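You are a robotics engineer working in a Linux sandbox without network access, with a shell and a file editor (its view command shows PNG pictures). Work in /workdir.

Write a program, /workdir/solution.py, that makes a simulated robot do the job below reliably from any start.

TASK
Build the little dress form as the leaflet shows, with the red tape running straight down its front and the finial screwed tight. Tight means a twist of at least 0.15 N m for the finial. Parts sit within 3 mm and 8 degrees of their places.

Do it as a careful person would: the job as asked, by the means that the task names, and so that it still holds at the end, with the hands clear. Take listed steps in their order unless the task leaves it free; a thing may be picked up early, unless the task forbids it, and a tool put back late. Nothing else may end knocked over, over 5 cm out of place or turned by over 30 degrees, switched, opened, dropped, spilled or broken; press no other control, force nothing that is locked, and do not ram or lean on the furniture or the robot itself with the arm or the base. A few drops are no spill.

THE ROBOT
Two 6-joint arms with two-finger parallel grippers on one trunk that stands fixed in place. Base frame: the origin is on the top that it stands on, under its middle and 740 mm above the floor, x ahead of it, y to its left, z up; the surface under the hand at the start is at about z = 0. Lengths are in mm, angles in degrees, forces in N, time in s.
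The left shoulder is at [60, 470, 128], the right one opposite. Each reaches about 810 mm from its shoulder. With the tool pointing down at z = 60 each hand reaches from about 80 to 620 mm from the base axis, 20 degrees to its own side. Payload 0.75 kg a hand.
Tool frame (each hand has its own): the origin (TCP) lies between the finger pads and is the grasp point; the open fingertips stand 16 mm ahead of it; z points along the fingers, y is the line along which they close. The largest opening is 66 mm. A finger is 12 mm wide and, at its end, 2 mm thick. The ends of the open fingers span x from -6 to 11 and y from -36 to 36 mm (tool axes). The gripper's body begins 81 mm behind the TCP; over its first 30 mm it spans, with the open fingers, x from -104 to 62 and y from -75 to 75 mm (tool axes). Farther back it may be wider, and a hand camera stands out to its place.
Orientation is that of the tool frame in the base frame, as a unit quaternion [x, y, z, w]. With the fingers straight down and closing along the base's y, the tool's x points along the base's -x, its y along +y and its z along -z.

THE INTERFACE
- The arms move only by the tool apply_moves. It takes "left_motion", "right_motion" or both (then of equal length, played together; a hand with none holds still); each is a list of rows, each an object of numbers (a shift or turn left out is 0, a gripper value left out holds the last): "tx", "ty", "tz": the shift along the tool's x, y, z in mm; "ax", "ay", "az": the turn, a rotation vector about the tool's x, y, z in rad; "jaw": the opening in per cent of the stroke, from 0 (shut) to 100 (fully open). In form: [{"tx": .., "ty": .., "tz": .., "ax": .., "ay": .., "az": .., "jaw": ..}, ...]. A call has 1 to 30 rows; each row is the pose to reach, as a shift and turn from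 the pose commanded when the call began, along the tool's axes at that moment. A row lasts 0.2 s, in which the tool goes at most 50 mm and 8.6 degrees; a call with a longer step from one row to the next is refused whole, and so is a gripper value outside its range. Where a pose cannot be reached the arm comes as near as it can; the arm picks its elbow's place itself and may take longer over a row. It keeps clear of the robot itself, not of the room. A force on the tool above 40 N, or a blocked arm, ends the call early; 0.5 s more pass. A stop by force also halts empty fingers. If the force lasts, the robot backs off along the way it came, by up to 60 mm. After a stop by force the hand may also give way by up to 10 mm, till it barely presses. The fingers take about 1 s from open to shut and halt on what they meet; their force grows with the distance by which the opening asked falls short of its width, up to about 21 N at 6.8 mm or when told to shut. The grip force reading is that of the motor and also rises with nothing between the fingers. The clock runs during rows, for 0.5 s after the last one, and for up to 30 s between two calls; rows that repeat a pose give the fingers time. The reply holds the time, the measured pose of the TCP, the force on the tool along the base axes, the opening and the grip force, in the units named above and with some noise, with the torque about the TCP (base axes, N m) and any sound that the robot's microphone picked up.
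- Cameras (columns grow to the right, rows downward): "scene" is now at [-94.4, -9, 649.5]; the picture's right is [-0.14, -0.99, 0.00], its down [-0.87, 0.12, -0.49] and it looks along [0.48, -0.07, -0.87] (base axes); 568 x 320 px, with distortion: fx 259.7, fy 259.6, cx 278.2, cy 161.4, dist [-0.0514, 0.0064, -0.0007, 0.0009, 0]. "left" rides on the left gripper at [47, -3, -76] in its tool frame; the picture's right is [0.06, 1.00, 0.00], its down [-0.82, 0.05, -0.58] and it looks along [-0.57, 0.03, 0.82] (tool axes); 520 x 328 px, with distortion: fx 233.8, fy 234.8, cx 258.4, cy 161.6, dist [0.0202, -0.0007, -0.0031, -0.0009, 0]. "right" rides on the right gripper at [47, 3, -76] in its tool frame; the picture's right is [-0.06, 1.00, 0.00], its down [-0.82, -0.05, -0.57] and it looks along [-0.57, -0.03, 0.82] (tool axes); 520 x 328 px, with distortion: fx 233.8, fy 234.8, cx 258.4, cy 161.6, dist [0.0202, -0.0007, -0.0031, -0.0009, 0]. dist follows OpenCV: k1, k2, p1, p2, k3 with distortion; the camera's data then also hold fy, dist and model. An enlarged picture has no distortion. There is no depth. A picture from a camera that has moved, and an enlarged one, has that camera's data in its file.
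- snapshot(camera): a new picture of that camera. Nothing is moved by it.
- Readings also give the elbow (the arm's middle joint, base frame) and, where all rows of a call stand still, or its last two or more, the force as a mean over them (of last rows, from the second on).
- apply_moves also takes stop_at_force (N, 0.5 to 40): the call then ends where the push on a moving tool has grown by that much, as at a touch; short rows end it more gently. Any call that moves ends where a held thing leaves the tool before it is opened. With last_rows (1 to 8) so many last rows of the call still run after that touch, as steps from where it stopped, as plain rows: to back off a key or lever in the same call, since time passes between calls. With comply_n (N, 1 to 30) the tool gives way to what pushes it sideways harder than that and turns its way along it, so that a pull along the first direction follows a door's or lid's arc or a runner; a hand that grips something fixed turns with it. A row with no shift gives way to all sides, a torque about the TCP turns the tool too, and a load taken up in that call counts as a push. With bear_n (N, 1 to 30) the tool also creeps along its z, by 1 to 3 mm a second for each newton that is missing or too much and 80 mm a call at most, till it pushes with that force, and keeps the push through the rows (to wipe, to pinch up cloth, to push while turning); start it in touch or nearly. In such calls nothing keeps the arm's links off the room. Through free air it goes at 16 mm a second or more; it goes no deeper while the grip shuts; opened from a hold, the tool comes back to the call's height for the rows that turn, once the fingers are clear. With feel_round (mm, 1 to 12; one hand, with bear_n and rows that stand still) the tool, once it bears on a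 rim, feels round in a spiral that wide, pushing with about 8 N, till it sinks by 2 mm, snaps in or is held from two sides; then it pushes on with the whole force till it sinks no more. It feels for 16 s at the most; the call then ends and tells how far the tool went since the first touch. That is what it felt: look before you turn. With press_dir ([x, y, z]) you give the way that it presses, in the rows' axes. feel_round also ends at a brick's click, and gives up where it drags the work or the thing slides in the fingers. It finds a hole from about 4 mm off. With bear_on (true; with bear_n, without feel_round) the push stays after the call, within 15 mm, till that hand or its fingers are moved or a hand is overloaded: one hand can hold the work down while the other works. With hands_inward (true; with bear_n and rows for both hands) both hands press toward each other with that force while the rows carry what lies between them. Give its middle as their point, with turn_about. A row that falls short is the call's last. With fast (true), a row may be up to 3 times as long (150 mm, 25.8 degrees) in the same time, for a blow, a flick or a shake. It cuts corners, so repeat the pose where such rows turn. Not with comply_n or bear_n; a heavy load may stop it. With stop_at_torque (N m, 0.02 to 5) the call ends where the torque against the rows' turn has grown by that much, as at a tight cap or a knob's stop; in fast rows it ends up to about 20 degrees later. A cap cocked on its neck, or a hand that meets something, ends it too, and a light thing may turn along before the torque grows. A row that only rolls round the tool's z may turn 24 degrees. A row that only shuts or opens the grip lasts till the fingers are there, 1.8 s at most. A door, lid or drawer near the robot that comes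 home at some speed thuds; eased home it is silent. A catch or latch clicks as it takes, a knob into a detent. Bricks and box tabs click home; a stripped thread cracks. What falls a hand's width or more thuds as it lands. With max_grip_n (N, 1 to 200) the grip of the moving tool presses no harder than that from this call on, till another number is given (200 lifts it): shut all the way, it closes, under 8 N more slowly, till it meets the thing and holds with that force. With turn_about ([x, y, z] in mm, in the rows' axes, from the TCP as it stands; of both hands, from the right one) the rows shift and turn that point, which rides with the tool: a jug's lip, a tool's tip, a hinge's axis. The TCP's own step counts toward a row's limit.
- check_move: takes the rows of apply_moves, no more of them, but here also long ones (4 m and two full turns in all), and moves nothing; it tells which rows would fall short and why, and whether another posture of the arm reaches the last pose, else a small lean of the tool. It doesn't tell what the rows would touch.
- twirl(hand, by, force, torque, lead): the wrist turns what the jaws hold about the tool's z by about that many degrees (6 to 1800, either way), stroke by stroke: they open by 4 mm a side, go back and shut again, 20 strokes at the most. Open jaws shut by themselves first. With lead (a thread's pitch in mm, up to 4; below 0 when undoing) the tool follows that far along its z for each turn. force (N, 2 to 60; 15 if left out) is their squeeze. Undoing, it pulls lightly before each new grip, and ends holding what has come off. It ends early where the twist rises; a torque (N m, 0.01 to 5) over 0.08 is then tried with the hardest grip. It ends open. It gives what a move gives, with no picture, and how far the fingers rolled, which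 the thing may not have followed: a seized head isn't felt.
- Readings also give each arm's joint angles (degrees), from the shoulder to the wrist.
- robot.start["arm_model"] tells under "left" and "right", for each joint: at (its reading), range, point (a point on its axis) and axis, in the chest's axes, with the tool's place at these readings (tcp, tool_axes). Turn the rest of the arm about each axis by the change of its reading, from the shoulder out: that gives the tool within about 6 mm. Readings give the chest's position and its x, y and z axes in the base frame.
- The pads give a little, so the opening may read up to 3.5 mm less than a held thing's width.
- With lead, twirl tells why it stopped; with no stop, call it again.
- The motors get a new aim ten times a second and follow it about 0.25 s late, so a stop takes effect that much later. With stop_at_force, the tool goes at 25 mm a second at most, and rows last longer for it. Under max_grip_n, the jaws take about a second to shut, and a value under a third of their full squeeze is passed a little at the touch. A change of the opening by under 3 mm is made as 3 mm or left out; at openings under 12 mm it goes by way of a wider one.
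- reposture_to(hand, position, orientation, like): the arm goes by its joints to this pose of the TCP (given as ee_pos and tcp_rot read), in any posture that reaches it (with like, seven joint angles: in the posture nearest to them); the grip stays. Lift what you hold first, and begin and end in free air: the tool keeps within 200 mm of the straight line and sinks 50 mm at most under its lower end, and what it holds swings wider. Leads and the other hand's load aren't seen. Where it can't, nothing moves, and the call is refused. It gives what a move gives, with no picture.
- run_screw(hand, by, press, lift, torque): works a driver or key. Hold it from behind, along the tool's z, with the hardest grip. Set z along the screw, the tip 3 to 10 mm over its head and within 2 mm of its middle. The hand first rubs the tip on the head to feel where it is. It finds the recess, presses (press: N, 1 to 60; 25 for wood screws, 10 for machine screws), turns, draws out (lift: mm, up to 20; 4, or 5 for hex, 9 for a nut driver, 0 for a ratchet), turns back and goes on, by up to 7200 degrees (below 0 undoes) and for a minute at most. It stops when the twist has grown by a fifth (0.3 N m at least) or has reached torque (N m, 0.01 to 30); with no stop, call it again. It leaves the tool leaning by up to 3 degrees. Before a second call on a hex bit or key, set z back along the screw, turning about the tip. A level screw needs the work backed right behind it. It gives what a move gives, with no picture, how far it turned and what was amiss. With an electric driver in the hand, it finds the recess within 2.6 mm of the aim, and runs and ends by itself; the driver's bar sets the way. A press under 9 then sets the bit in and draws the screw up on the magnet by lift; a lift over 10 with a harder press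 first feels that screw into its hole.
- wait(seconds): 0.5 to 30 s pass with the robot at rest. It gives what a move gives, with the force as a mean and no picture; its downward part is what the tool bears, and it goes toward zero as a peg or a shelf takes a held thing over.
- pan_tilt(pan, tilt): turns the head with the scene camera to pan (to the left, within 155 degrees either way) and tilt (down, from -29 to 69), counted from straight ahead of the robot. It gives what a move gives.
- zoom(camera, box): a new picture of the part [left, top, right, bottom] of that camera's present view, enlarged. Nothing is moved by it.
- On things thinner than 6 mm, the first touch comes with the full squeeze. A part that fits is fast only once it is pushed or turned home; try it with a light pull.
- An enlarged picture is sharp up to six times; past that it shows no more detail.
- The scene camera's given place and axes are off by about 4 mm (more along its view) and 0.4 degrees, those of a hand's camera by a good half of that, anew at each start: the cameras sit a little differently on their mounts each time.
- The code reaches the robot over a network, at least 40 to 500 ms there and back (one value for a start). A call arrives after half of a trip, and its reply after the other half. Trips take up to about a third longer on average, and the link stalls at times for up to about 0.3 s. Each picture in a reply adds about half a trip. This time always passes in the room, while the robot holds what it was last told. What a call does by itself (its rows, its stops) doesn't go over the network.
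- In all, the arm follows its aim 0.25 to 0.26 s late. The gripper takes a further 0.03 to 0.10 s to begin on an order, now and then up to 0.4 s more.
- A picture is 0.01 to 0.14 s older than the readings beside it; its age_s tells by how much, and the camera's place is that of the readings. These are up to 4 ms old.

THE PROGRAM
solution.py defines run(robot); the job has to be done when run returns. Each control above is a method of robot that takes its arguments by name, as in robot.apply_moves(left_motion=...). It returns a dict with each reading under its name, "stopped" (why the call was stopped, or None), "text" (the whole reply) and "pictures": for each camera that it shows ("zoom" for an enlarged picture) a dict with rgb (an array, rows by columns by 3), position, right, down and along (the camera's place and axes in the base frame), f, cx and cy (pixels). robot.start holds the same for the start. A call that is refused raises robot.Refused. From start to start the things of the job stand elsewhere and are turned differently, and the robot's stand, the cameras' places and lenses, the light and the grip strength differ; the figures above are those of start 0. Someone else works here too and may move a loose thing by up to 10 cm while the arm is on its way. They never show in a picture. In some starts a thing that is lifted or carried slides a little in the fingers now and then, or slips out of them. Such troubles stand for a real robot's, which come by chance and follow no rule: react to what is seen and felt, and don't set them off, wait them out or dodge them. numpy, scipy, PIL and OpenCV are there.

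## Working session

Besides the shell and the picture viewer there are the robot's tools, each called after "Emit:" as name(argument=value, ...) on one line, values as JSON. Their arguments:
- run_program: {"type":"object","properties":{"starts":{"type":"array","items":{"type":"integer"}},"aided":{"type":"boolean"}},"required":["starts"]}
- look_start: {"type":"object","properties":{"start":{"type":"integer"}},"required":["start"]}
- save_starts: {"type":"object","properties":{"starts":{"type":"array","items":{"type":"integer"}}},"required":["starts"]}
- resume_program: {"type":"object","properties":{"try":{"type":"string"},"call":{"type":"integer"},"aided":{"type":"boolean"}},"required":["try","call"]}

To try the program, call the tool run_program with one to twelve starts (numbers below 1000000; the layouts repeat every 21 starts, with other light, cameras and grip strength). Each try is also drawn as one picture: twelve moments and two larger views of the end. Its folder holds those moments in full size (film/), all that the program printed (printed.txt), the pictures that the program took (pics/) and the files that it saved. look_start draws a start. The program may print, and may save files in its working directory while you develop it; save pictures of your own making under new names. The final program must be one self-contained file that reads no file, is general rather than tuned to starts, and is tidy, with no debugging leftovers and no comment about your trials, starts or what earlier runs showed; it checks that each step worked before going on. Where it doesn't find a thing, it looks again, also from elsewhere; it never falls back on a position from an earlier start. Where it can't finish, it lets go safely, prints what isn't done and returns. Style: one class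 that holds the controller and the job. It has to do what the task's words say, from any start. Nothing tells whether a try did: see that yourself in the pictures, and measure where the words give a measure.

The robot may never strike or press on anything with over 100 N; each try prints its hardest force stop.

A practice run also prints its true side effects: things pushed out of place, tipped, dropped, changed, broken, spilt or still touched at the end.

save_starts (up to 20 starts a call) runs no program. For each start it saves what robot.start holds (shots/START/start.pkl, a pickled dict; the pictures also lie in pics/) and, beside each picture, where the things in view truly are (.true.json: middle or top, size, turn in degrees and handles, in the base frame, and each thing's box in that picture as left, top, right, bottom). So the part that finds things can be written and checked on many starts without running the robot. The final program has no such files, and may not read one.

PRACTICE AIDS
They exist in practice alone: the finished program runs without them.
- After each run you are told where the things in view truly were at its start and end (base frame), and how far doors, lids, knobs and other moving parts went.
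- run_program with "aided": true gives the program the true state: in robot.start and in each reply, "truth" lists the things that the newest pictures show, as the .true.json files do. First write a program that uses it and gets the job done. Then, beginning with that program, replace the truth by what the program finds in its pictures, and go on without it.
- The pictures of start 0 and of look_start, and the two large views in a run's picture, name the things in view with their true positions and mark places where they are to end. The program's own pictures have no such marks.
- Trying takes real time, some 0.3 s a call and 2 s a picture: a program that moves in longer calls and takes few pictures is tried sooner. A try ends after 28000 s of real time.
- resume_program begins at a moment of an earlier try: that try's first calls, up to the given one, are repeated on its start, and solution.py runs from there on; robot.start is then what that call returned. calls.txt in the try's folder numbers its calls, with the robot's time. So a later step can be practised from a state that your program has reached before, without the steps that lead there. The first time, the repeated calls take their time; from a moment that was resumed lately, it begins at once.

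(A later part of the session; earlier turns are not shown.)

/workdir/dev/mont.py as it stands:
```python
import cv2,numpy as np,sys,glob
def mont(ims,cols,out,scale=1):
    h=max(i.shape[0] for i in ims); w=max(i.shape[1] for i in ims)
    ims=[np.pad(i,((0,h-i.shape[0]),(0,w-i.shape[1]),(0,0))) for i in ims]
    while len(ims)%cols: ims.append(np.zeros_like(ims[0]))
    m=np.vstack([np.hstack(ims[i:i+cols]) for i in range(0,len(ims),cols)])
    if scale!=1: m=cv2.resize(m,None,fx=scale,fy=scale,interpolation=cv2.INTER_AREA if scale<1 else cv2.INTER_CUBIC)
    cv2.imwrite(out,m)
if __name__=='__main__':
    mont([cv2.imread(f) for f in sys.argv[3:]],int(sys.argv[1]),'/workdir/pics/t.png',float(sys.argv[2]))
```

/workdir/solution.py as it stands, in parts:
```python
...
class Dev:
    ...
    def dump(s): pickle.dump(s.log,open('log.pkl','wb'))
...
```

View /workdir/pics/leafall.png

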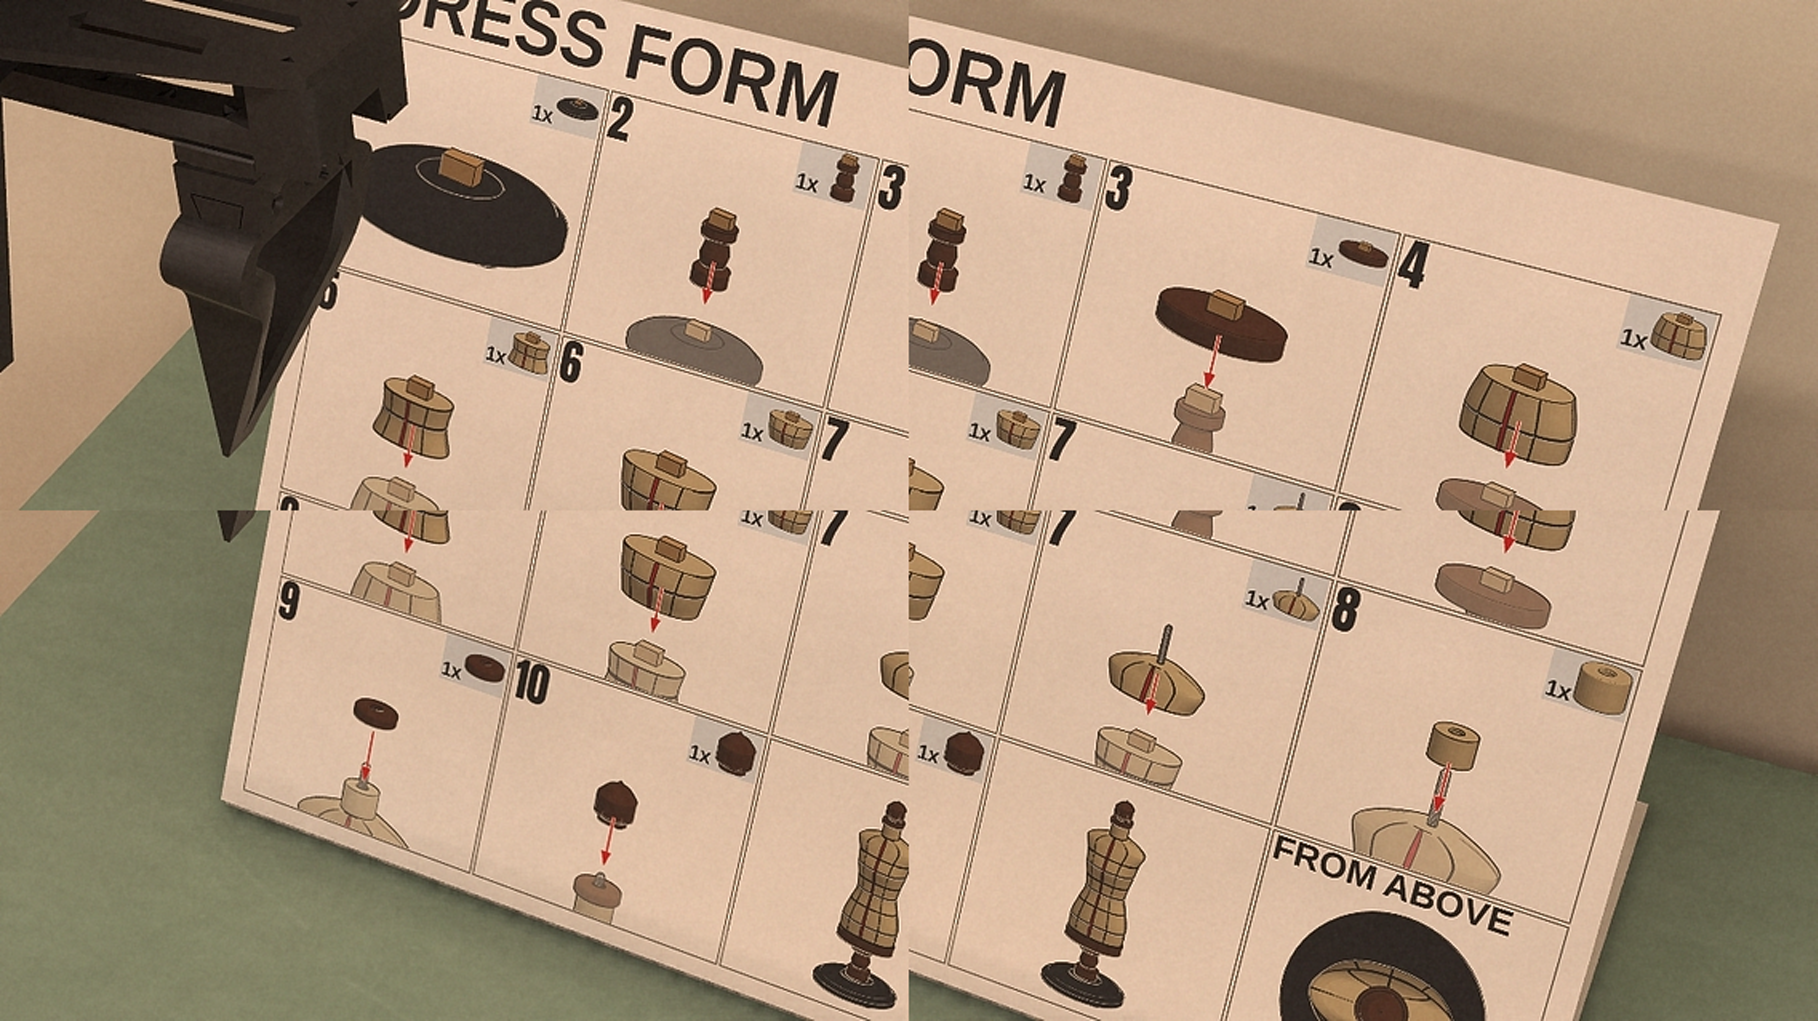

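View /workdir/pics/parts.png

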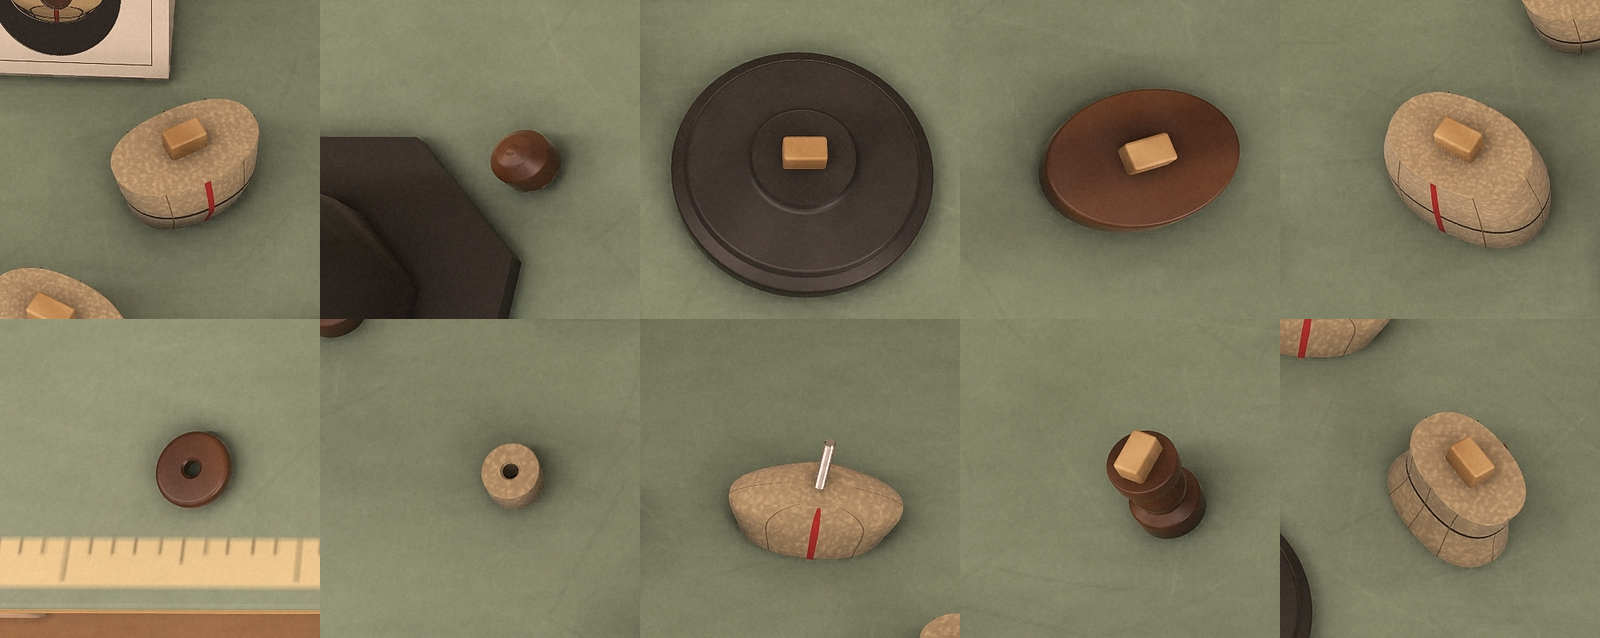

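```bash
cd /workdir; ls runs/008_start0/film runs/008_start0/*grip* ; cat dev/k2.py | head -30; python3 dev/mont.py 2 1 $(ls runs/008_start0/film/* | sed -n '2p;13p;14p') $(ls runs/008_start0/*grip* | head -3); cat runs/008_start0/pics/$(ls runs/008_start0/pics | grep json | tail -1)
```

```text
runs/008_start0/066_grip.png
runs/008_start0/068_grip.png
runs/008_start0/070_grip.png

runs/008_start0/film:
00_0s.png
01_14s.png
02_42s.png
03_59s.png
04_79s.png
05_100s.png
06_132s.png
07_156s.png
08_188s.png
09_225s.png
10_266s.png
11_274s.png
from vis0 import *
out=pickle.load(open('kin.pkl','rb'))
def qread(K,st,h):
    T=T_of(Rot.from_quat(st[h+'_tcp_rot']).as_matrix(),st[h+'_ee_pos'])
    return K.ik(T,np.array(st[h+'_joint angles'])[[0,1,3,4,5,6]]),T
if __name__=='__main__':
  for s,h in ((12,'left'),(0,'right')):
    S=pickle.load(open(f'../shots/{s}/start.pkl','rb'))
    K=Kin(S['arm_model'][h],np.array(S['chest position']),S['chest axes'])
    print(s,h)
    for o in out:
        if f'start{s}/' not in o['f'] or o['tag'][1:]!=h: continue
        q,T=qread(K,o['state'],h); Tt=o['cam']@np.linalg.inv(o['rcam'])@T
        qt=K.ik(Tt,q); qc=K.ik(o['cmd'][h],q)
        print(o['tag'][0],np.round(q).astype(int),qt-q,diff(Tt,T)[:3].round(1),(q-qc),'%.1f'%(o['sd'][3:].max()*57))
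{"position": [-74.0, 0.1, 677.5], "right": [0.0011, -1.0, 0.0], "down": [-0.6422, -0.0007, -0.7665], "along": [0.7665, 0.0008, -0.6422], "f": 487.4, "cx": 3.2, "cy": 135.6, "age_s": 0.12}
```

View /workdir/pics/t.png

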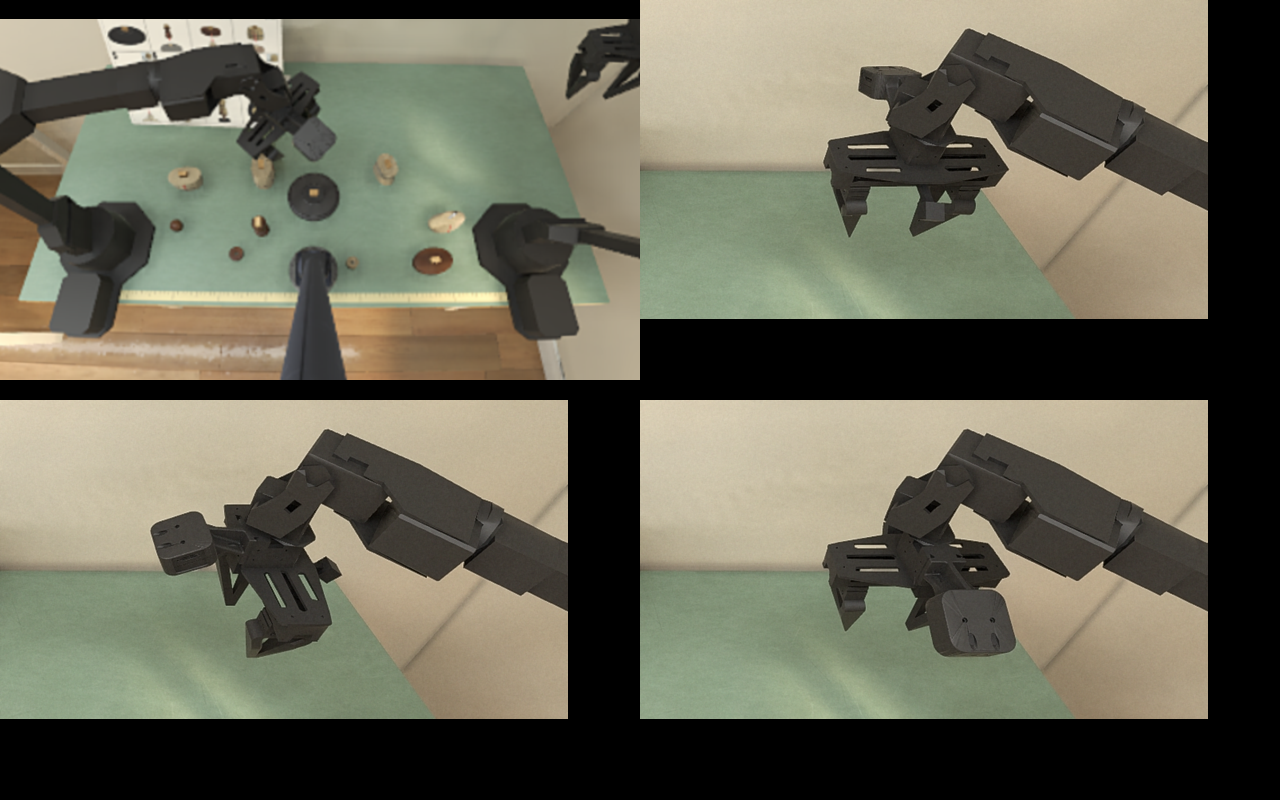

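```bash
mkdir -p /workdir/dev/src; cd /workdir/dev/src; cat > a_geom.py <<'EOF'
"""Builds the little dress form: foot, column, hem plate, body sections, neck, cap and finial.

Every part is found by fitting its outline to the pictures. One Kalman filter holds the places of
the parts together with the errors of the arms and cameras, so that each look also calibrates the
robot. Lengths are in mm and angles in radians.
"""
from types import SimpleNamespace as Record

import cv2
import numpy as np

DEG = np.pi / 180
HANDS = ("left", "right")
inv = np.linalg.inv
norm = np.linalg.norm


# ------------------------------------------------------------------ poses
def pose(turn=None, place=(0, 0, 0)):
    T = np.eye(4)
    if turn is not None:
        T[:3, :3] = turn
    T[:3, 3] = place
    return T


def shift(x=0.0, y=0.0, z=0.0):
    return pose(None, (x, y, z))


def spin(axis, angle):
    """Rotation matrices about the x, y or z axis (0, 1 or 2)."""
    i, j = (axis + 1) % 3, (axis + 2) % 3
    R = np.zeros(np.shape(angle) + (3, 3))
    R[..., axis, axis] = 1
    R[..., i, i] = R[..., j, j] = np.cos(angle)
    R[..., j, i] = np.sin(angle)
    R[..., i, j] = -R[..., j, i]
    return R


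def turn(axis, angle):
    return pose(spin(axis, angle))


def nudge(step):
    """The pose for a shift and a rotation vector."""
    return pose(cv2.Rodrigues(np.array(step[3:], float))[0], step[:3])


def step_of(T):
    return np.concatenate([T[:3, 3], cv2.Rodrigues(np.ascontiguousarray(T[:3, :3]))[0][:, 0]])


def between(A, B):
    """The step from pose A to pose B, in A's axes."""
    return step_of(inv(A) @ B)


def carry(T, points):
    return points @ T[:3, :3].T + T[:3, 3]


def heading(T):
    return np.arctan2(T[1, 0], T[0, 0])


def wrap(angle):
    return (angle + np.pi) % (2 * np.pi) - np.pi


def spread(across, along, lean, roll):
    """Covariance of a pose: mm in x and y, mm in z, degrees about x and y, degrees about z."""
    return np.diag(np.square([across, across, along, lean * DEG, lean * DEG, roll * DEG]))


def quaternion_matrix(quaternion):
    x, y, z, w = np.array(quaternion) / norm(quaternion)
    K = np.array([[0, -z, y], [z, 0, -x], [-y, x, 0]])
    return np.eye(3) + 2 * w * K + 2 * K @ K


# ------------------------------------------------------------------ the arm
UPPER_ARM = np.array([59.55, 0.0, 300.0])
FOREARM = 300.0
WRIST_TO_TCP = 199.8
LOWEST = np.array([-168, -95, 26, -110, 15, -171]) * DEG
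HIGHEST = np.array([168, 66, 165, 110, 121, 171]) * DEG
FINGERS_DOWN = turn(1, np.pi)


def links(shoulder, q):
    """Axes and origin of the upper arm, the forearm and the tool, for one or many postures."""
    waist = spin(2, q[..., 0])
    upper = waist @ spin(1, q[..., 1])
    fore = waist @ spin(1, q[..., 1] + q[..., 2]) @ spin(2, q[..., 3])
    tool = fore @ spin(1, q[..., 4]) @ spin(2, q[..., 5])
    elbow = shoulder + upper @ UPPER_ARM
    tcp = elbow + FOREARM * fore[..., 2] + WRIST_TO_TCP * tool[..., 2]
    return (upper, shoulder + 0 * elbow), (fore, elbow), (tool, tcp)


def forward(shoulder, q):
    return pose(*links(shoulder, q)[2])


def backward(shoulder, T):
    """The elbow-up joint angles for a tool pose; out of reach, the arm comes out stretched."""
    x, y, z = T[:3, 3] - WRIST_TO_TCP * T[:3, 2] - shoulder
    upper, offset = norm(UPPER_ARM), np.arctan2(UPPER_ARM[0], UPPER_ARM[2])
    cosine = (x * x + y * y + z * z - upper ** 2 - FOREARM ** 2) / (2 * upper * FOREARM)
    bend = np.arccos(np.clip(cosine, -1, 1))
    lift = np.arctan2(np.hypot(x, y), z)
    lift -= np.arctan2(FOREARM * np.sin(bend), upper + FOREARM * np.cos(bend))
    waist = np.arctan2(y, x)
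    M = (spin(2, waist) @ spin(1, lift + bend)).T @ T[:3, :3]
    return np.array([waist, lift - offset, bend + offset, np.arctan2(M[1, 2], M[0, 2]),
                     np.arccos(np.clip(M[2, 2], -1, 1)), np.arctan2(M[2, 1], -M[2, 0])])


def within_limits(q, margin=0.0):
    return bool(np.all(q > LOWEST + margin) and np.all(q < HIGHEST - margin))


EOF
cat > ../e5.py <<'EOF'
import pickle
np.set_printoptions(precision=2, suppress=True, linewidth=200)
def run(robot):
    s=robot.start; st={'last':s}
    S={'left':np.array([60,470,128.]),'right':np.array([60,-470,128.])}
    def rd(h): return backward(S[h],pose(quaternion_matrix(st['last'][h+'_tcp_rot']),st['last'][h+'_ee_pos']))
    c={h:rd(h) for h in HANDS}
    print(c['right']/DEG,s['right_joint angles'])
    log=[]
    def go(h,q,n=None,hold=2,tag=''):
        q0=c[h]
        n=n or int(np.ceil(np.abs(q-q0).max()/(3*DEG)))
        qs=[q0+(q-q0)*(i+1)/n for i in range(n)]+[q]*hold
        while qs:
            ch,qs=qs[:30],qs[30:]
            A=forward(S[h],c[h])
            rows=[dict(zip(('tx','ty','tz','ax','ay','az'),map(float,between(A,forward(S[h],x))))) for x in ch]
            r=robot.apply_moves(**{h+'_motion':rows}); st['last']=r; c[h]=ch[-1]
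            if r['stopped']: print(r['stopped'])
        log.append((tag,c[h].copy(),rd(h),r[h+'_force'],r['time_s']))
    for h,sg in (('left',1),('right',-1)):
        go(h,backward(S[h],shift(260,sg*470,320)@FINGERS_DOWN))
    h='right'
    for tag,T in (('far',shift(180,0,240)@turn(2,np.pi/2)@turn(1,-15*DEG)@FINGERS_DOWN),('near',shift(200,-250,120)@turn(2,np.pi/2)@FINGERS_DOWN)):
        q=backward(S[h],T); go(h,q-3*DEG); go(h,q,tag=tag)
        for k in range(3):
            st['last']=robot.wait(seconds=5); log.append((tag+'w',c[h].copy(),rd(h),st['last'][h+'_force'],st['last']['time_s']))
        w=np.array([.25,.9,.55,.3,.3,.3])*DEG
        for k in list(np.arange(.25,1.1,.25))+list(np.arange(.75,-3.1,-.25))+list(np.arange(-2.75,1.1,.25)):
            go(h,q+w*k,n=1,hold=1,tag=tag+'s')
    for i,(p,az,t) in enumerate((((100,-260,260),100,50),((230,-120,260),-100,20))):
        go(h,backward(S[h],shift(*p)@turn(2,az*DEG)@turn(1,-t*DEG)@FINGERS_DOWN))
        pic=robot.snapshot(camera=h)['pictures'][h]; pickle.dump(pic,open(f'post{i}.pkl','wb')); cv2.imwrite(f'post{i}.png',pic['rgb'][::-1,::-1,::-1])
    pickle.dump(log,open('stairs.pkl','wb'))
EOF
cd /workdir; cat dev/src/a_geom.py dev/e5.py > solution.py
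```

```text
(no output)
```

Emit:
run_program(starts=[0,3])

```text
start 0: the program ran to its end; ended at 149 s after 90 calls; force stops 0; side effects: none; picture: runs/009_start0/film.png
truly, at the start (base frame, mm): turned column middle [98.0, 118.0, 32.0], turned 6.0 degrees; hem plate middle [25.0, -260.0, 14.0], turned 99.0 degrees; hip section middle [240.0, 124.0, 30.0], turned 7.0 degrees; waist section middle [247.0, -175.0, 26.0], turned 16.0 degrees; bust section middle [216.0, 306.0, 25.0], turned -85.0 degrees; shoulder section middle [116.0, -304.0, 33.0], turned -76.0 degrees; neck piece middle [21.0, -84.0, 9.0], turned -30.0 degrees; neck cap middle [41.0, 171.0, 5.0], turned 60.0 degrees; finial middle [103.0, 314.0, 15.0], turned 65.0 degrees; iron foot middle [180.0, 0.0, 17.0], turned -90.0 degrees; leaflet middle [483.0, 284.0, 133.0], turned -93.0 degrees
truly, at the end (base frame, mm): turned column middle [98.0, 118.0, 32.0], turned 6.0 degrees; hem plate middle [25.0, -260.0, 14.0], turned 99.0 degrees; hip section middle [240.0, 124.0, 30.0], turned 7.0 degrees; waist section middle [247.0, -175.0, 26.0], turned 16.0 degrees; bust section middle [216.0, 306.0, 25.0], turned -85.0 degrees; shoulder section middle [116.0, -304.0, 33.0], turned -76.0 degrees; neck piece middle [21.0, -84.0, 9.0], turned -30.0 degrees; neck cap middle [41.0, 171.0, 5.0], turned 60.0 degrees; finial middle [103.0, 314.0, 15.0], turned 65.0 degrees; iron foot middle [180.0, 0.0, 17.0], turned -90.0 degrees; leaflet middle [483.0, 284.0, 133.0], turned -93.0 degrees
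[ 64.39  47.59  17.6    0.01 115.58  64.28] [64.4, 48.3, 0.0, 16.2, 0.1, 116.4, 64.2]

start 3: the program ran to its end; ended at 148 s after 90 calls; force stops 0; side effects: none; picture: runs/009_start3/film.png
truly, at the start (base frame, mm): turned column middle [247.0, 211.0, 32.0], turned -164.0 degrees; hem plate middle [3.0, -173.0, 14.0], turned 78.0 degrees; hip section middle [345.0, -90.0, 30.0], turned 148.0 degrees; waist section middle [138.0, -238.0, 26.0], turned 137.0 degrees; bust section middle [124.0, 134.0, 25.0], turned -21.0 degrees; shoulder section middle [351.0, -385.0, 33.0], turned 94.0 degrees; neck piece middle [73.0, -327.0, 9.0], turned -179.0 degrees; neck cap middle [341.0, 68.0, 5.0], turned 111.0 degrees; finial middle [61.0, 289.0, 15.0], turned -166.0 degrees; leaflet middle [498.0, 201.0, 133.0], turned -85.0 degrees; iron foot middle [180.0, -50.0, 17.0], turned -90.0 degrees
truly, at the end (base frame, mm): turned column middle [247.0, 211.0, 32.0], turned -164.0 degrees; hem plate middle [3.0, -173.0, 14.0], turned 78.0 degrees; hip section middle [345.0, -90.0, 30.0], turned 148.0 degrees; waist section middle [138.0, -238.0, 26.0], turned 137.0 degrees; bust section middle [124.0, 134.0, 25.0], turned -21.0 degrees; shoulder section middle [351.0, -385.0, 33.0], turned 94.0 degrees; neck piece middle [73.0, -327.0, 9.0], turned -179.0 degrees; neck cap middle [341.0, 68.0, 5.0], turned 111.0 degrees; finial middle [61.0, 289.0, 15.0], turned -166.0 degrees; iron foot middle [180.0, -50.0, 17.0], turned -90.0 degrees; leaflet middle [498.0, 201.0, 133.0], turned -85.0 degrees
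[53.73 26.35 55.35 -0.04 99.12 53.49] [53.7, 26.3, 0.0, 55.4, 0.0, 99.1, 53.5]
```

```bash
cd /workdir; python3 -c "
import pickle,numpy as np
np.set_printoptions(precision=2, suppress=True, linewidth=200)
for s in (0,3):
  L=pickle.load(open(f'runs/009_start{s}/stairs.pkl','rb'))
  for i,(t,c,q,f,tm) in enumerate(L):
    if t in('far','near'): c0=c;q0=q; print(t,np.degrees(q),np.degrees(c-q))
    if t and (s==0 and t[:3]=='far' or t[-1]=='w' or (i%4==0)): print(t,np.degrees(c-c0)[1].round(2),np.degrees(q-q0),np.degrees(c-q),np.round(f).astype(int))
" | cut -c1-150; python3 dev/mont.py 2 1.5 runs/009_start0/post*.png
```

```text
far [ 74.17  14.25  68.43   3.55  81.51 -15.86] [-0.18  1.1   0.21  0.59  0.09 -0.23]
far 0.0 [0. 0. 0. 0. 0. 0.] [-0.18  1.1   0.21  0.59  0.09 -0.23] [1 1 2]
farw 0.0 [ 0.   -0.    0.02  0.   -0.02 -0.  ] [-0.18  1.1   0.18  0.59  0.11 -0.23] [0 1 3]
farw 0.0 [ 0.   -0.    0.02  0.   -0.02 -0.  ] [-0.18  1.1   0.18  0.59  0.11 -0.23] [1 0 3]
farw 0.0 [ 0.   -0.    0.02  0.   -0.02 -0.  ] [-0.18  1.1   0.18  0.59  0.11 -0.23] [1 0 3]
fars 0.22 [-0.    0.35  0.37  0.28  0.3   0.15] [-0.12  0.98 -0.03  0.38 -0.14 -0.3 ] [-1 -5 -1]
fars 0.45 [0.03 0.35 0.83 0.29 0.1  0.15] [-0.08  1.2  -0.35  0.45  0.14 -0.23] [1 2 4]
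fars 0.67 [0.11 0.84 0.78 0.58 0.41 0.14] [-0.1   0.93 -0.16  0.24 -0.09 -0.15] [-2 -2  1]
fars 0.9 [0.1  0.85 1.04 0.64 0.24 0.12] [-0.03  1.14 -0.28  0.26  0.15 -0.05] [ 0 -1  1]
fars 0.67 [0.11 0.98 1.03 0.59 0.28 0.13] [-0.11  0.8  -0.41  0.23  0.03 -0.13] [ 0 -5 -2]
fars 0.45 [0.09 0.89 1.19 0.44 0.16 0.1 ] [-0.15  0.66 -0.71  0.3   0.07 -0.19] [-1 -5 -3]
fars 0.22 [0.07 0.94 0.94 0.33 0.17 0.09] [-0.18  0.39 -0.59  0.33 -0.01 -0.24] [0 1 1]
fars 0.0 [0.07 0.93 0.73 0.37 0.23 0.1 ] [-0.26  0.17 -0.52  0.22 -0.15 -0.33] [ 0 -5 -5]
fars -0.22 [0.07 1.   0.64 0.32 0.15 0.1 ] [-0.31 -0.13 -0.57  0.2  -0.14 -0.41] [0 2 0]
fars -0.45 [-0.    1.04  0.16  0.26  0.23  0.13] [-0.31 -0.39 -0.23  0.19 -0.3  -0.51] [-1 -4 -4]
fars -0.67 [-0.05  1.09 -0.05  0.21  0.3   0.08] [-0.32 -0.66 -0.16  0.16 -0.44 -0.54] [-1 -3 -5]
fars -0.9 [-0.16  0.99  0.08  0.28  0.12 -0.04] [-0.27 -0.79 -0.42  0.01 -0.33 -0.5 ] [ 0  2 -2]
fars -1.12 [-0.19  0.9   0.16 -0.08 -0.07 -0.06] [-0.3  -0.93 -0.64  0.29 -0.22 -0.54] [-1  3 -2]
fars -1.35 [-0.33  0.53  0.01  0.09 -0.35 -0.68] [-0.23 -0.79 -0.62  0.05 -0.01  0.  ] [ 1  4 -1]
fars -1.58 [-0.42  0.61 -0.51 -0.02 -0.11 -0.59] [-0.2  -1.08 -0.25  0.08 -0.33 -0.17] [ 0  1 -2]
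fars -1.8 [-0.46  0.08 -0.44 -0.22 -0.31 -0.7 ] [-0.22 -0.78 -0.45  0.21 -0.2  -0.13] [ 0  0 -3]
fars -2.02 [-0.46  0.06 -0.8  -0.29 -0.28 -0.69] [-0.29 -0.98 -0.22  0.21 -0.31 -0.22] [ 1  4 -2]
fars -2.25 [-0.6  -0.53 -0.75 -0.38 -0.72 -0.83] [-0.21 -0.62 -0.41  0.23  0.05 -0.15] [ 3 11  5]
fars -2.48 [-0.71 -0.7  -0.88 -0.3  -0.83 -1.01] [-0.16 -0.67 -0.43  0.07  0.09 -0.04] [2 9 3]
fars -2.7 [-0.78 -0.75 -0.89 -0.28 -0.77 -1.08] [-0.15 -0.85 -0.55 -0.03 -0.05 -0.05] [1 5 0]
fars -2.48 [-0.76 -0.8  -0.8  -0.34 -0.91 -1.07] [-0.11 -0.58 -0.5   0.1   0.17  0.01] [1 7 2]
fars -2.25 [-0.77 -0.79 -0.81 -0.33 -0.91 -1.08] [-0.03 -0.36 -0.36  0.18  0.24  0.1 ] [1 2 0]
fars -2.02 [-0.79 -0.74 -0.89 -0.22 -0.68 -1.08] [ 0.04 -0.19 -0.14  0.14  0.09  0.18] [1 2 0]
fars -1.8 [-0.79 -0.74 -0.51 -0.2  -0.79 -1.19] [ 0.11  0.04 -0.38  0.19  0.27  0.35] [1 1 0]
fars -1.58 [-0.6  -0.65 -0.59 -0.3  -0.4  -0.98] [-0.02  0.18 -0.17  0.36 -0.04  0.23] [ 0 -3 -3]
fars -1.35 [-0.46 -0.73 -0.5  -0.24 -0.48 -0.84] [-0.1   0.48 -0.12  0.38  0.11  0.16] [0 2 2]
fars -1.12 [-0.31 -0.78 -0.25 -0.33 -0.53 -0.7 ] [-0.19  0.76 -0.23  0.55  0.24  0.09] [ 0 -1  0]
fars -0.9 [-0.33 -0.67 -0.4   0.15 -0.34 -0.8 ] [-0.1   0.87  0.05  0.14  0.13  0.27] [0 2 4]
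fars -0.67 [-0.1  -0.78 -0.07 -0.03 -0.44 -0.09] [-0.27  1.2  -0.14  0.4   0.3  -0.37] [0 0 2]
fars -0.45 [-0.13 -0.45  0.14  0.05 -0.36 -0.05] [-0.17  1.1  -0.21  0.39  0.29 -0.33] [ 0 -2 -1]
fars -0.22 [-0.04 -0.22  0.15  0.1  -0.23 -0.05] [-0.2   1.1  -0.08  0.42  0.24 -0.26] [ 0 -1  0]
fars 0.0 [-0.04  0.12  0.13  0.43 -0.21 -0.06] [-0.14  0.98  0.08  0.17  0.3  -0.17] [ 0 -1  0]
fars 0.22 [-0.02  0.32  0.24  0.38 -0.11  0.04] [-0.1   1.    0.11  0.29  0.27 -0.2 ] [0 1 3]
fars 0.45 [ 0.04  0.5   0.57  0.3  -0.05 -0.  ] [-0.09  1.05 -0.09  0.44  0.28 -0.08] [-2 -3  0]
fars 0.67 [0.09 0.59 0.64 0.3  0.04 0.05] [-0.08  1.18 -0.02  0.52  0.27 -0.05] [1 1 3]
fars 0.9 [ 0.1   0.99  0.77  0.55  0.43 -0.04] [-0.03  1.   -0.01  0.34 -0.05  0.1 ] [-1 -2  0]
near [ 57.15 -15.34 126.37   0.    67.33 -33.02] [ 0.38  0.95  0.27 -0.    0.42  0.54]
near 0.0 [0. 0. 0. 0. 0. 0.] [ 0.38  0.95  0.27 -0.    0.42  0.54] [1 0 2]
nearw 0.0 [0. 0. 0. 0. 0. 0.] [ 0.38  0.95  0.27 -0.    0.42  0.54] [2 0 2]
nearw 0.0 [-0.01 -0.02  0.01  0.    0.   -0.01] [ 0.39  0.97  0.26 -0.    0.42  0.56] [2 0 2]
nearw 0.0 [-0.01 -0.02  0.01  0.    0.   -0.01] [ 0.39  0.97  0.26 -0.    0.42  0.56] [0 0 3]
nears 0.23 [ 0.01 -0.05  0.33  0.2   0.04 -0.06] [ 0.43  1.22  0.08 -0.12  0.46  0.68] [0 1 2]
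nears 0.67 [ 0.1   0.62  0.75  0.59  0.63 -0.12] [ 0.47  1.   -0.06 -0.36  0.02  0.89] [-1 -2 -1]
nears -0.22 [0.19 0.62 0.75 0.29 0.45 0.08] [ 0.13  0.11 -0.61 -0.37 -0.11  0.39] [ 0  0 -4]
nears -1.12 [-0.16 -0.11  0.14  0.05  0.2  -0.02] [ 0.23 -0.07 -0.55 -0.43 -0.15  0.19] [ 0  2 -4]
nears -2.03 [-0.23 -1.37 -0.16 -0.27 -0.29 -0.45] [ 0.05  0.29 -0.8  -0.41  0.03  0.32] [ 0  1 -1]
nears -2.48 [-0.32 -1.63 -0.77 -0.77 -0.5  -0.13] [ 0.01  0.1  -0.48 -0.06  0.1  -0.15] [-1  0 -3]
nears -1.58 [-0.24 -1.64 -0.9  -0.26 -0.34 -0.23] [ 0.19  1.01  0.21 -0.26  0.23  0.25] [1 2 1]
nears -0.67 [ 0.02 -0.98 -0.28 -0.02  0.09  0.03] [ 0.17  1.25  0.14 -0.21  0.11  0.29] [1 0 2]
nears 0.23 [0.3  0.11 0.21 0.27 0.32 0.19] [ 0.15  1.06  0.2  -0.2   0.17  0.42] [-2 -1  2]
far [ 74.34  14.68  68.35   3.25  81.16 -15.72] [-0.34  0.66  0.29  0.89  0.43 -0.38]
farw 0.0 [ 0.   -0.    0.02  0.   -0.02 -0.  ] [-0.34  0.67  0.27  0.89  0.46 -0.38] [0 1 2]
farw 0.0 [ 0.   -0.    0.02  0.   -0.02 -0.  ] [-0.34  0.67  0.27  0.89  0.46 -0.38] [0 0 2]
farw 0.0 [ 0.01 -0.01  0.03 -0.   -0.02  0.01] [-0.36  0.67  0.26  0.89  0.46 -0.39] [0 1 2]
fars 0.45 [ 0.01  0.24  0.47  0.46  0.36 -0.  ] [-0.23  0.88  0.1   0.58  0.22 -0.22] [0 0 0]
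fars 0.45 [0.18 0.81 0.86 0.54 0.52 0.05] [-0.4   0.31 -0.29  0.5   0.06 -0.28] [0 0 1]
fars -0.45 [-0.03  0.81  0.32 -0.03  0.22 -0.05] [-0.44 -0.59 -0.3   0.77  0.06 -0.47] [0 4 1]
fars -1.35 [-0.29  0.65 -0.19 -0.37  0.19 -0.21] [-0.43 -1.34 -0.34  0.8  -0.21 -0.62] [ 2  3 -2]
fars -2.25 [-0.49 -0.63 -0.53 -0.44 -0.7  -0.89] [-0.47 -0.96 -0.56  0.58  0.38 -0.24] [3 8 2]
fars -2.25 [-0.75 -0.88 -0.72 -0.34 -0.65 -1.05] [-0.22 -0.7  -0.36  0.48  0.34 -0.08] [3 9 4]
fars -1.35 [-0.55 -0.9  -0.15 -0.2  -0.39 -1.02] [-0.17  0.21 -0.38  0.63  0.37  0.19] [2 5 4]
fars -0.45 [-0.38 -0.55  0.01  0.21  0.26 -0.52] [-0.09  0.77  0.    0.53  0.03 -0.01] [-1 -2 -1]
fars 0.45 [-0.02  0.32  0.57  0.35  0.39 -0.21] [-0.2   0.79 -0.01  0.69  0.19 -0.02] [-1 -4 -1]
near [ 57.41 -15.42 126.3   -0.04  67.37 -32.66] [0.12 1.03 0.34 0.04 0.38 0.18]
near 0.0 [0. 0. 0. 0. 0. 0.] [0.12 1.03 0.34 0.04 0.38 0.18] [1 0 2]
nearw 0.0 [ 0.    0.01  0.01 -0.   -0.02  0.  ] [0.12 1.02 0.33 0.04 0.4  0.18] [1 1 2]
nearw 0.0 [ 0.    0.01  0.01 -0.   -0.02  0.  ] [0.12 1.02 0.33 0.04 0.4  0.18] [2 1 3]
nearw 0.0 [ 0.    0.01  0.01 -0.   -0.02  0.  ] [0.12 1.02 0.33 0.04 0.4  0.18] [1 1 2]
nears 0.23 [ 0.16  0.08  0.26 -0.04  0.01  0.1 ] [0.01 1.17 0.21 0.15 0.45 0.16] [1 0 2]
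nears 0.67 [ 0.48  0.76  0.92 -0.06  0.21  0.59] [-0.18  0.94 -0.17  0.32  0.4  -0.18] [-2 -2  0]
nears -0.22 [ 0.35  0.8   0.8  -0.18  0.31  0.5 ] [-0.29  0.   -0.6   0.14 -0.   -0.39] [ 0 -2 -3]
nears -1.12 [-0.04  0.19  0.22 -0.16 -0.03 -0.23] [-0.15 -0.29 -0.57 -0.18  0.04  0.03] [ 1  1 -3]
nears -2.03 [-0.34 -0.64 -0.29 -0.54 -0.37 -0.39] [-0.11 -0.36 -0.6  -0.1   0.08 -0.1 ] [ 1  1 -4]
nears -2.48 [-0.4  -1.25 -0.71 -0.97 -0.66 -0.22] [-0.17 -0.19 -0.47  0.18  0.22 -0.42] [ 0  1 -3]
nears -1.58 [-0.09 -1.34 -0.61 -0.63 -0.74 -0.02] [-0.23  0.8  -0.02  0.14  0.6  -0.32] [1 1 2]
nears -0.67 [ 0.02 -0.55 -0.18 -0.33 -0.14 -0.1 ] [-0.09  0.91  0.11  0.14  0.29  0.06] [ 0 -1  0]
nears 0.23 [0.02 0.03 0.35 0.01 0.2  0.26] [ 0.16  1.22  0.13  0.1   0.26 -0.  ] [ 1 -1  2]
```

View /workdir/pics/t.png

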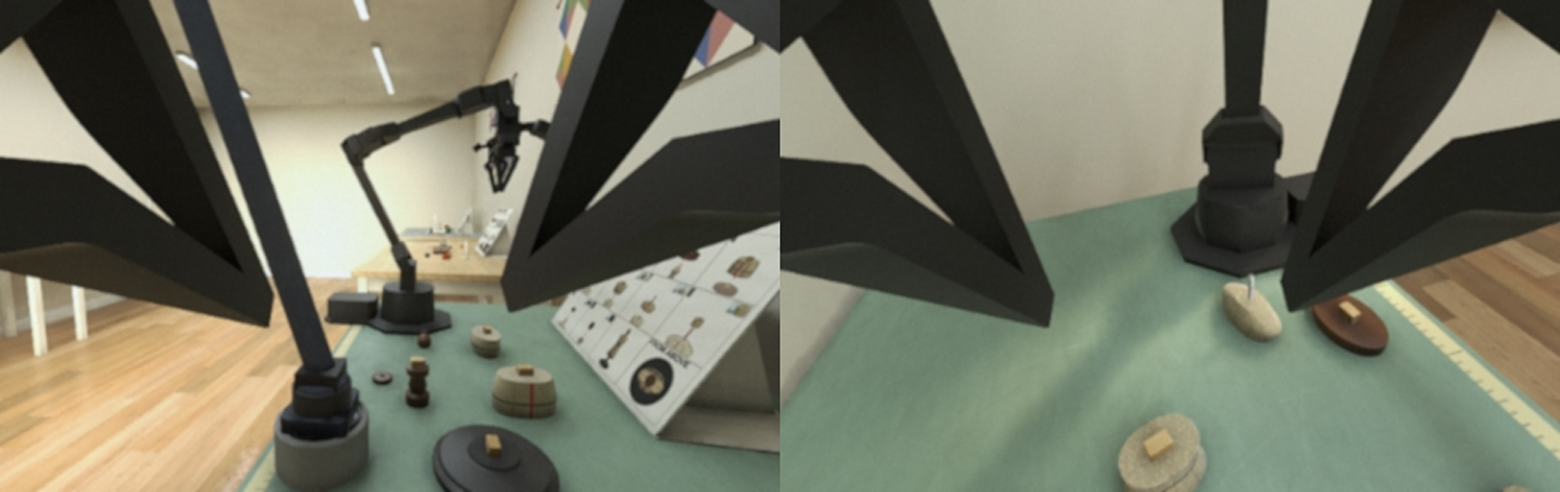

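```bash
cd /workdir; python3 - <<'EOF'
s=open('dev/e5.py').read()
i=s.index("    for tag,T in (('far'")
s=s[:i]+'''    T=shift(180,0,240)@turn(2,np.pi/2)@turn(1,-15*DEG)@FINGERS_DOWN
    q=backward(S[h],T); go(h,q-3*DEG); go(h,q,tag='a')
    for k in range(8): go(h,q,n=1,hold=0,tag='zero')
    for k in range(8): go(h,backward(S[h],shift(0,0,-0.02*k)@T),n=1,hold=0,tag='tiny')
    up=backward(S[h],shift(0,0,25)@T)
    for k in range(6): go(h,up,n=2,hold=0); go(h,q,n=2,hold=0,tag='fast')
    for k in range(6): go(h,up,n=2,hold=0); go(h,q,n=25,hold=0,tag='slow')
    for k in range(6): go(h,up,n=2,hold=0); go(h,q,n=2,hold=8,tag='hold')
    for k in range(20): go(h,backward(S[h],shift(0,0,-1.0*k)@T),n=1,hold=0,tag='down')
    for t,cc,qq,f,tm in log:
        if t: print(t,(cc-qq)/DEG,forward(S[h],qq)[:3,3]-T[:3,3])
'''
open('dev/e6.py','w').write(s)
EOF
cat dev/src/a_geom.py dev/e6.py > solution.py
```

```text
(no output)
```

Emit:
run_program(starts=[0])

```text
start 0: the program ran to its end; ended at 118 s after 76 calls; force stops 0; side effects: none; picture: runs/010_start0/film.png
truly, at the start (base frame, mm): turned column middle [98.0, 118.0, 32.0], turned 6.0 degrees; hem plate middle [25.0, -260.0, 14.0], turned 99.0 degrees; hip section middle [240.0, 124.0, 30.0], turned 7.0 degrees; waist section middle [247.0, -175.0, 26.0], turned 16.0 degrees; bust section middle [216.0, 306.0, 25.0], turned -85.0 degrees; shoulder section middle [116.0, -304.0, 33.0], turned -76.0 degrees; neck piece middle [21.0, -84.0, 9.0], turned -30.0 degrees; neck cap middle [41.0, 171.0, 5.0], turned 60.0 degrees; finial middle [103.0, 314.0, 15.0], turned 65.0 degrees; iron foot middle [180.0, 0.0, 17.0], turned -90.0 degrees; leaflet middle [483.0, 284.0, 133.0],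 turned -93.0 degrees
truly, at the end (base frame, mm): turned column middle [98.0, 118.0, 32.0], turned 6.0 degrees; hem plate middle [25.0, -260.0, 14.0], turned 99.0 degrees; hip section middle [240.0, 124.0, 30.0], turned 7.0 degrees; waist section middle [247.0, -175.0, 26.0], turned 16.0 degrees; bust section middle [216.0, 306.0, 25.0], turned -85.0 degrees; shoulder section middle [116.0, -304.0, 33.0], turned -76.0 degrees; neck piece middle [21.0, -84.0, 9.0], turned -30.0 degrees; neck cap middle [41.0, 171.0, 5.0], turned 60.0 degrees; finial middle [103.0, 314.0, 15.0], turned 65.0 degrees; iron foot middle [180.0, 0.0, 17.0], turned -90.0 degrees; leaflet middle [483.0, 284.0, 133.0], turned -93.0 degrees
1.5 10.4]
tiny [-0.18  1.1   0.21  0.59  0.09 -0.23] [ 0.1 -1.5 10.4]
tiny [-0.18  1.1   0.21  0.59  0.08 -0.23] [ 0.1 -1.5 10.4]
tiny [-0.18  1.1   0.22  0.59  0.08 -0.23] [ 0.1 -1.5 10.4]
fast [-0.18  0.37 -0.62  0.39  0.05 -0.42] [-0.8 -2.2 -0.7]
fast [-0.18  0.37  0.07  0.31 -0.24 -0.04] [-0.8 -1.2  3.3]
fast [-0.12  0.35  0.24  0.3  -0.38  0.  ] [-0.4 -1.3  4. ]
fast [-0.14  0.09  0.56  0.26 -0.55 -0.1 ] [-0.4 -0.4  3.6]
fast [-0.08  0.    0.39  0.19 -0.39 -0.11] [-0.1 -0.2  2. ]
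fast [-0.13  0.06  0.15  0.19 -0.46 -0.16] [-0.8 -1.1  1. ]
slow [-0.16 -0.05  0.28  0.25 -0.39 -0.1 ] [-0.6 -0.3  0.9]
slow [-0.17  0.03  0.27  0.31 -0.35 -0.11] [-0.5 -0.4  1.5]
slow [-0.16 -0.01  0.16  0.35 -0.36 -0.11] [-0.4 -0.7  0.5]
slow [-0.13  0.06 -0.01  0.25 -0.19 -0.15] [-0.5 -0.7  0.2]
slow [-0.18  0.03  0.1   0.36 -0.33 -0.2 ] [-0.5 -0.8  0.5]
slow [-0.15 -0.03  0.57  0.3  -0.6  -0.11] [-0.3 -0.3  2.6]
hold [-0.08  0.07  0.26  0.19 -0.33 -0.03] [-0.2 -0.5  1.8]
hold [-0.12 -0.    0.63  0.25 -0.53 -0.09] [-0.2 -0.   3.3]
hold [-0.16  0.01  0.18  0.35 -0.39 -0.1 ] [-0.4 -0.8  0.7]
hold [-0.12 -0.    0.5   0.2  -0.5  -0.07] [-0.4 -0.2  2.5]
hold [-0.11  0.04  0.24  0.19 -0.28 -0.05] [-0.4 -0.3  1.5]
hold [-0.12  0.06  0.01  0.19 -0.31 -0.14] [-0.7 -1.   0.2]
down [-0.12  0.06  0.01  0.19 -0.31 -0.14] [-0.7 -1.   0.2]
down [-0.15 -0.02  0.21  0.35 -0.41 -0.1 ] [-0.3 -0.7 -0.3]
down [-0.12 -0.12  0.21  0.23 -0.51 -0.07] [-0.5 -0.8 -2.2]
down [-0.17 -0.05  0.05  0.35 -0.21 -0.11] [-0.4 -0.4 -3.4]
down [-0.1  -0.09  0.1   0.22 -0.42 -0.05] [-0.4 -0.9 -4.6]
down [-0.16 -0.04  0.12  0.35 -0.28 -0.1 ] [-0.3 -0.5 -5. ]
down [-0.19 -0.15  0.3   0.36 -0.37 -0.14] [-0.4  0.  -5.8]
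down [-0.14 -0.17  0.45  0.25 -0.44 -0.09] [-0.3  0.2 -6.1]
down [-0.1  -0.2   0.51  0.24 -0.46 -0.06] [ 0.   0.3 -7.1]
down [-0.16 -0.18  0.2   0.29 -0.32 -0.1 ] [-0.4 -0.1 -9.7]
down [-0.17 -0.26  0.44  0.3  -0.49 -0.13] [ -0.4   0.2 -10. ]
down [-0.1  -0.19  0.03  0.22 -0.26 -0.03] [ -0.2  -0.4 -12.7]
down [-0.15 -0.25 -0.1   0.28 -0.21 -0.08] [ -0.5  -0.5 -15. ]
down [-0.14 -0.19 -0.02  0.23 -0.2  -0.07] [ -0.5  -0.3 -15. ]
down [-0.11 -0.26  0.11  0.22 -0.26 -0.05] [ -0.2  -0.1 -15.8]
down [-0.12 -0.33  0.1   0.23 -0.18 -0.06] [ -0.2   0.3 -17.4]
down [-0.15 -0.33 -0.01  0.28 -0.23 -0.09] [ -0.4  -0.2 -19.1]
down [-0.13 -0.31  0.05  0.23 -0.15 -0.06] [ -0.3   0.2 -19.5]
down [-0.15 -0.31 -0.06  0.28 -0.2  -0.08] [ -0.4  -0.3 -21.2]
down [-0.09 -0.31 -0.31  0.15 -0.15 -0.  ] [ -0.5  -0.9 -23.7]
```

```bash
cd /workdir; head -25 runs/010_start0/printed.txt
```

```text
[ 64.39  47.59  17.6    0.01 115.58  64.28] [64.4, 48.3, 0.0, 16.2, 0.1, 116.4, 64.2]
a [-0.18  1.1   0.21  0.59  0.09 -0.23] [ 0.1 -1.5 10.5]
zero [-0.18  1.1   0.21  0.59  0.09 -0.23] [ 0.1 -1.5 10.5]
zero [-0.18  1.1   0.21  0.59  0.09 -0.23] [ 0.1 -1.5 10.5]
zero [-0.18  1.1   0.18  0.59  0.11 -0.23] [ 0.1 -1.5 10.4]
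zero [-0.18  1.1   0.18  0.59  0.11 -0.23] [ 0.1 -1.5 10.4]
zero [-0.18  1.1   0.18  0.59  0.11 -0.23] [ 0.1 -1.5 10.4]
zero [-0.18  1.1   0.18  0.59  0.11 -0.23] [ 0.1 -1.5 10.4]
zero [-0.18  1.1   0.18  0.59  0.11 -0.23] [ 0.1 -1.5 10.4]
zero [-0.18  1.1   0.18  0.59  0.11 -0.23] [ 0.1 -1.5 10.4]
tiny [-0.18  1.1   0.18  0.59  0.11 -0.23] [ 0.1 -1.5 10.4]
tiny [-0.18  1.1   0.19  0.59  0.1  -0.23] [ 0.1 -1.5 10.4]
tiny [-0.18  1.1   0.19  0.59  0.1  -0.23] [ 0.1 -1.5 10.4]
tiny [-0.18  1.1   0.2   0.59  0.09 -0.23] [ 0.1 -1.5 10.4]
tiny [-0.18  1.1   0.2   0.59  0.09 -0.23] [ 0.1 -1.5 10.4]
tiny [-0.18  1.1   0.21  0.59  0.09 -0.23] [ 0.1 -1.5 10.4]
tiny [-0.18  1.1   0.21  0.59  0.08 -0.23] [ 0.1 -1.5 10.4]
tiny [-0.18  1.1   0.22  0.59  0.08 -0.23] [ 0.1 -1.5 10.4]
fast [-0.18  0.37 -0.62  0.39  0.05 -0.42] [-0.8 -2.2 -0.7]
fast [-0.18  0.37  0.07  0.31 -0.24 -0.04] [-0.8 -1.2  3.3]
fast [-0.12  0.35  0.24  0.3  -0.38  0.  ] [-0.4 -1.3  4. ]
fast [-0.14  0.09  0.56  0.26 -0.55 -0.1 ] [-0.4 -0.4  3.6]
fast [-0.08  0.    0.39  0.19 -0.39 -0.11] [-0.1 -0.2  2. ]
fast [-0.13  0.06  0.15  0.19 -0.46 -0.16] [-0.8 -1.1  1. ]
slow [-0.16 -0.05  0.28  0.25 -0.39 -0.1 ] [-0.6 -0.3  0.9]
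```

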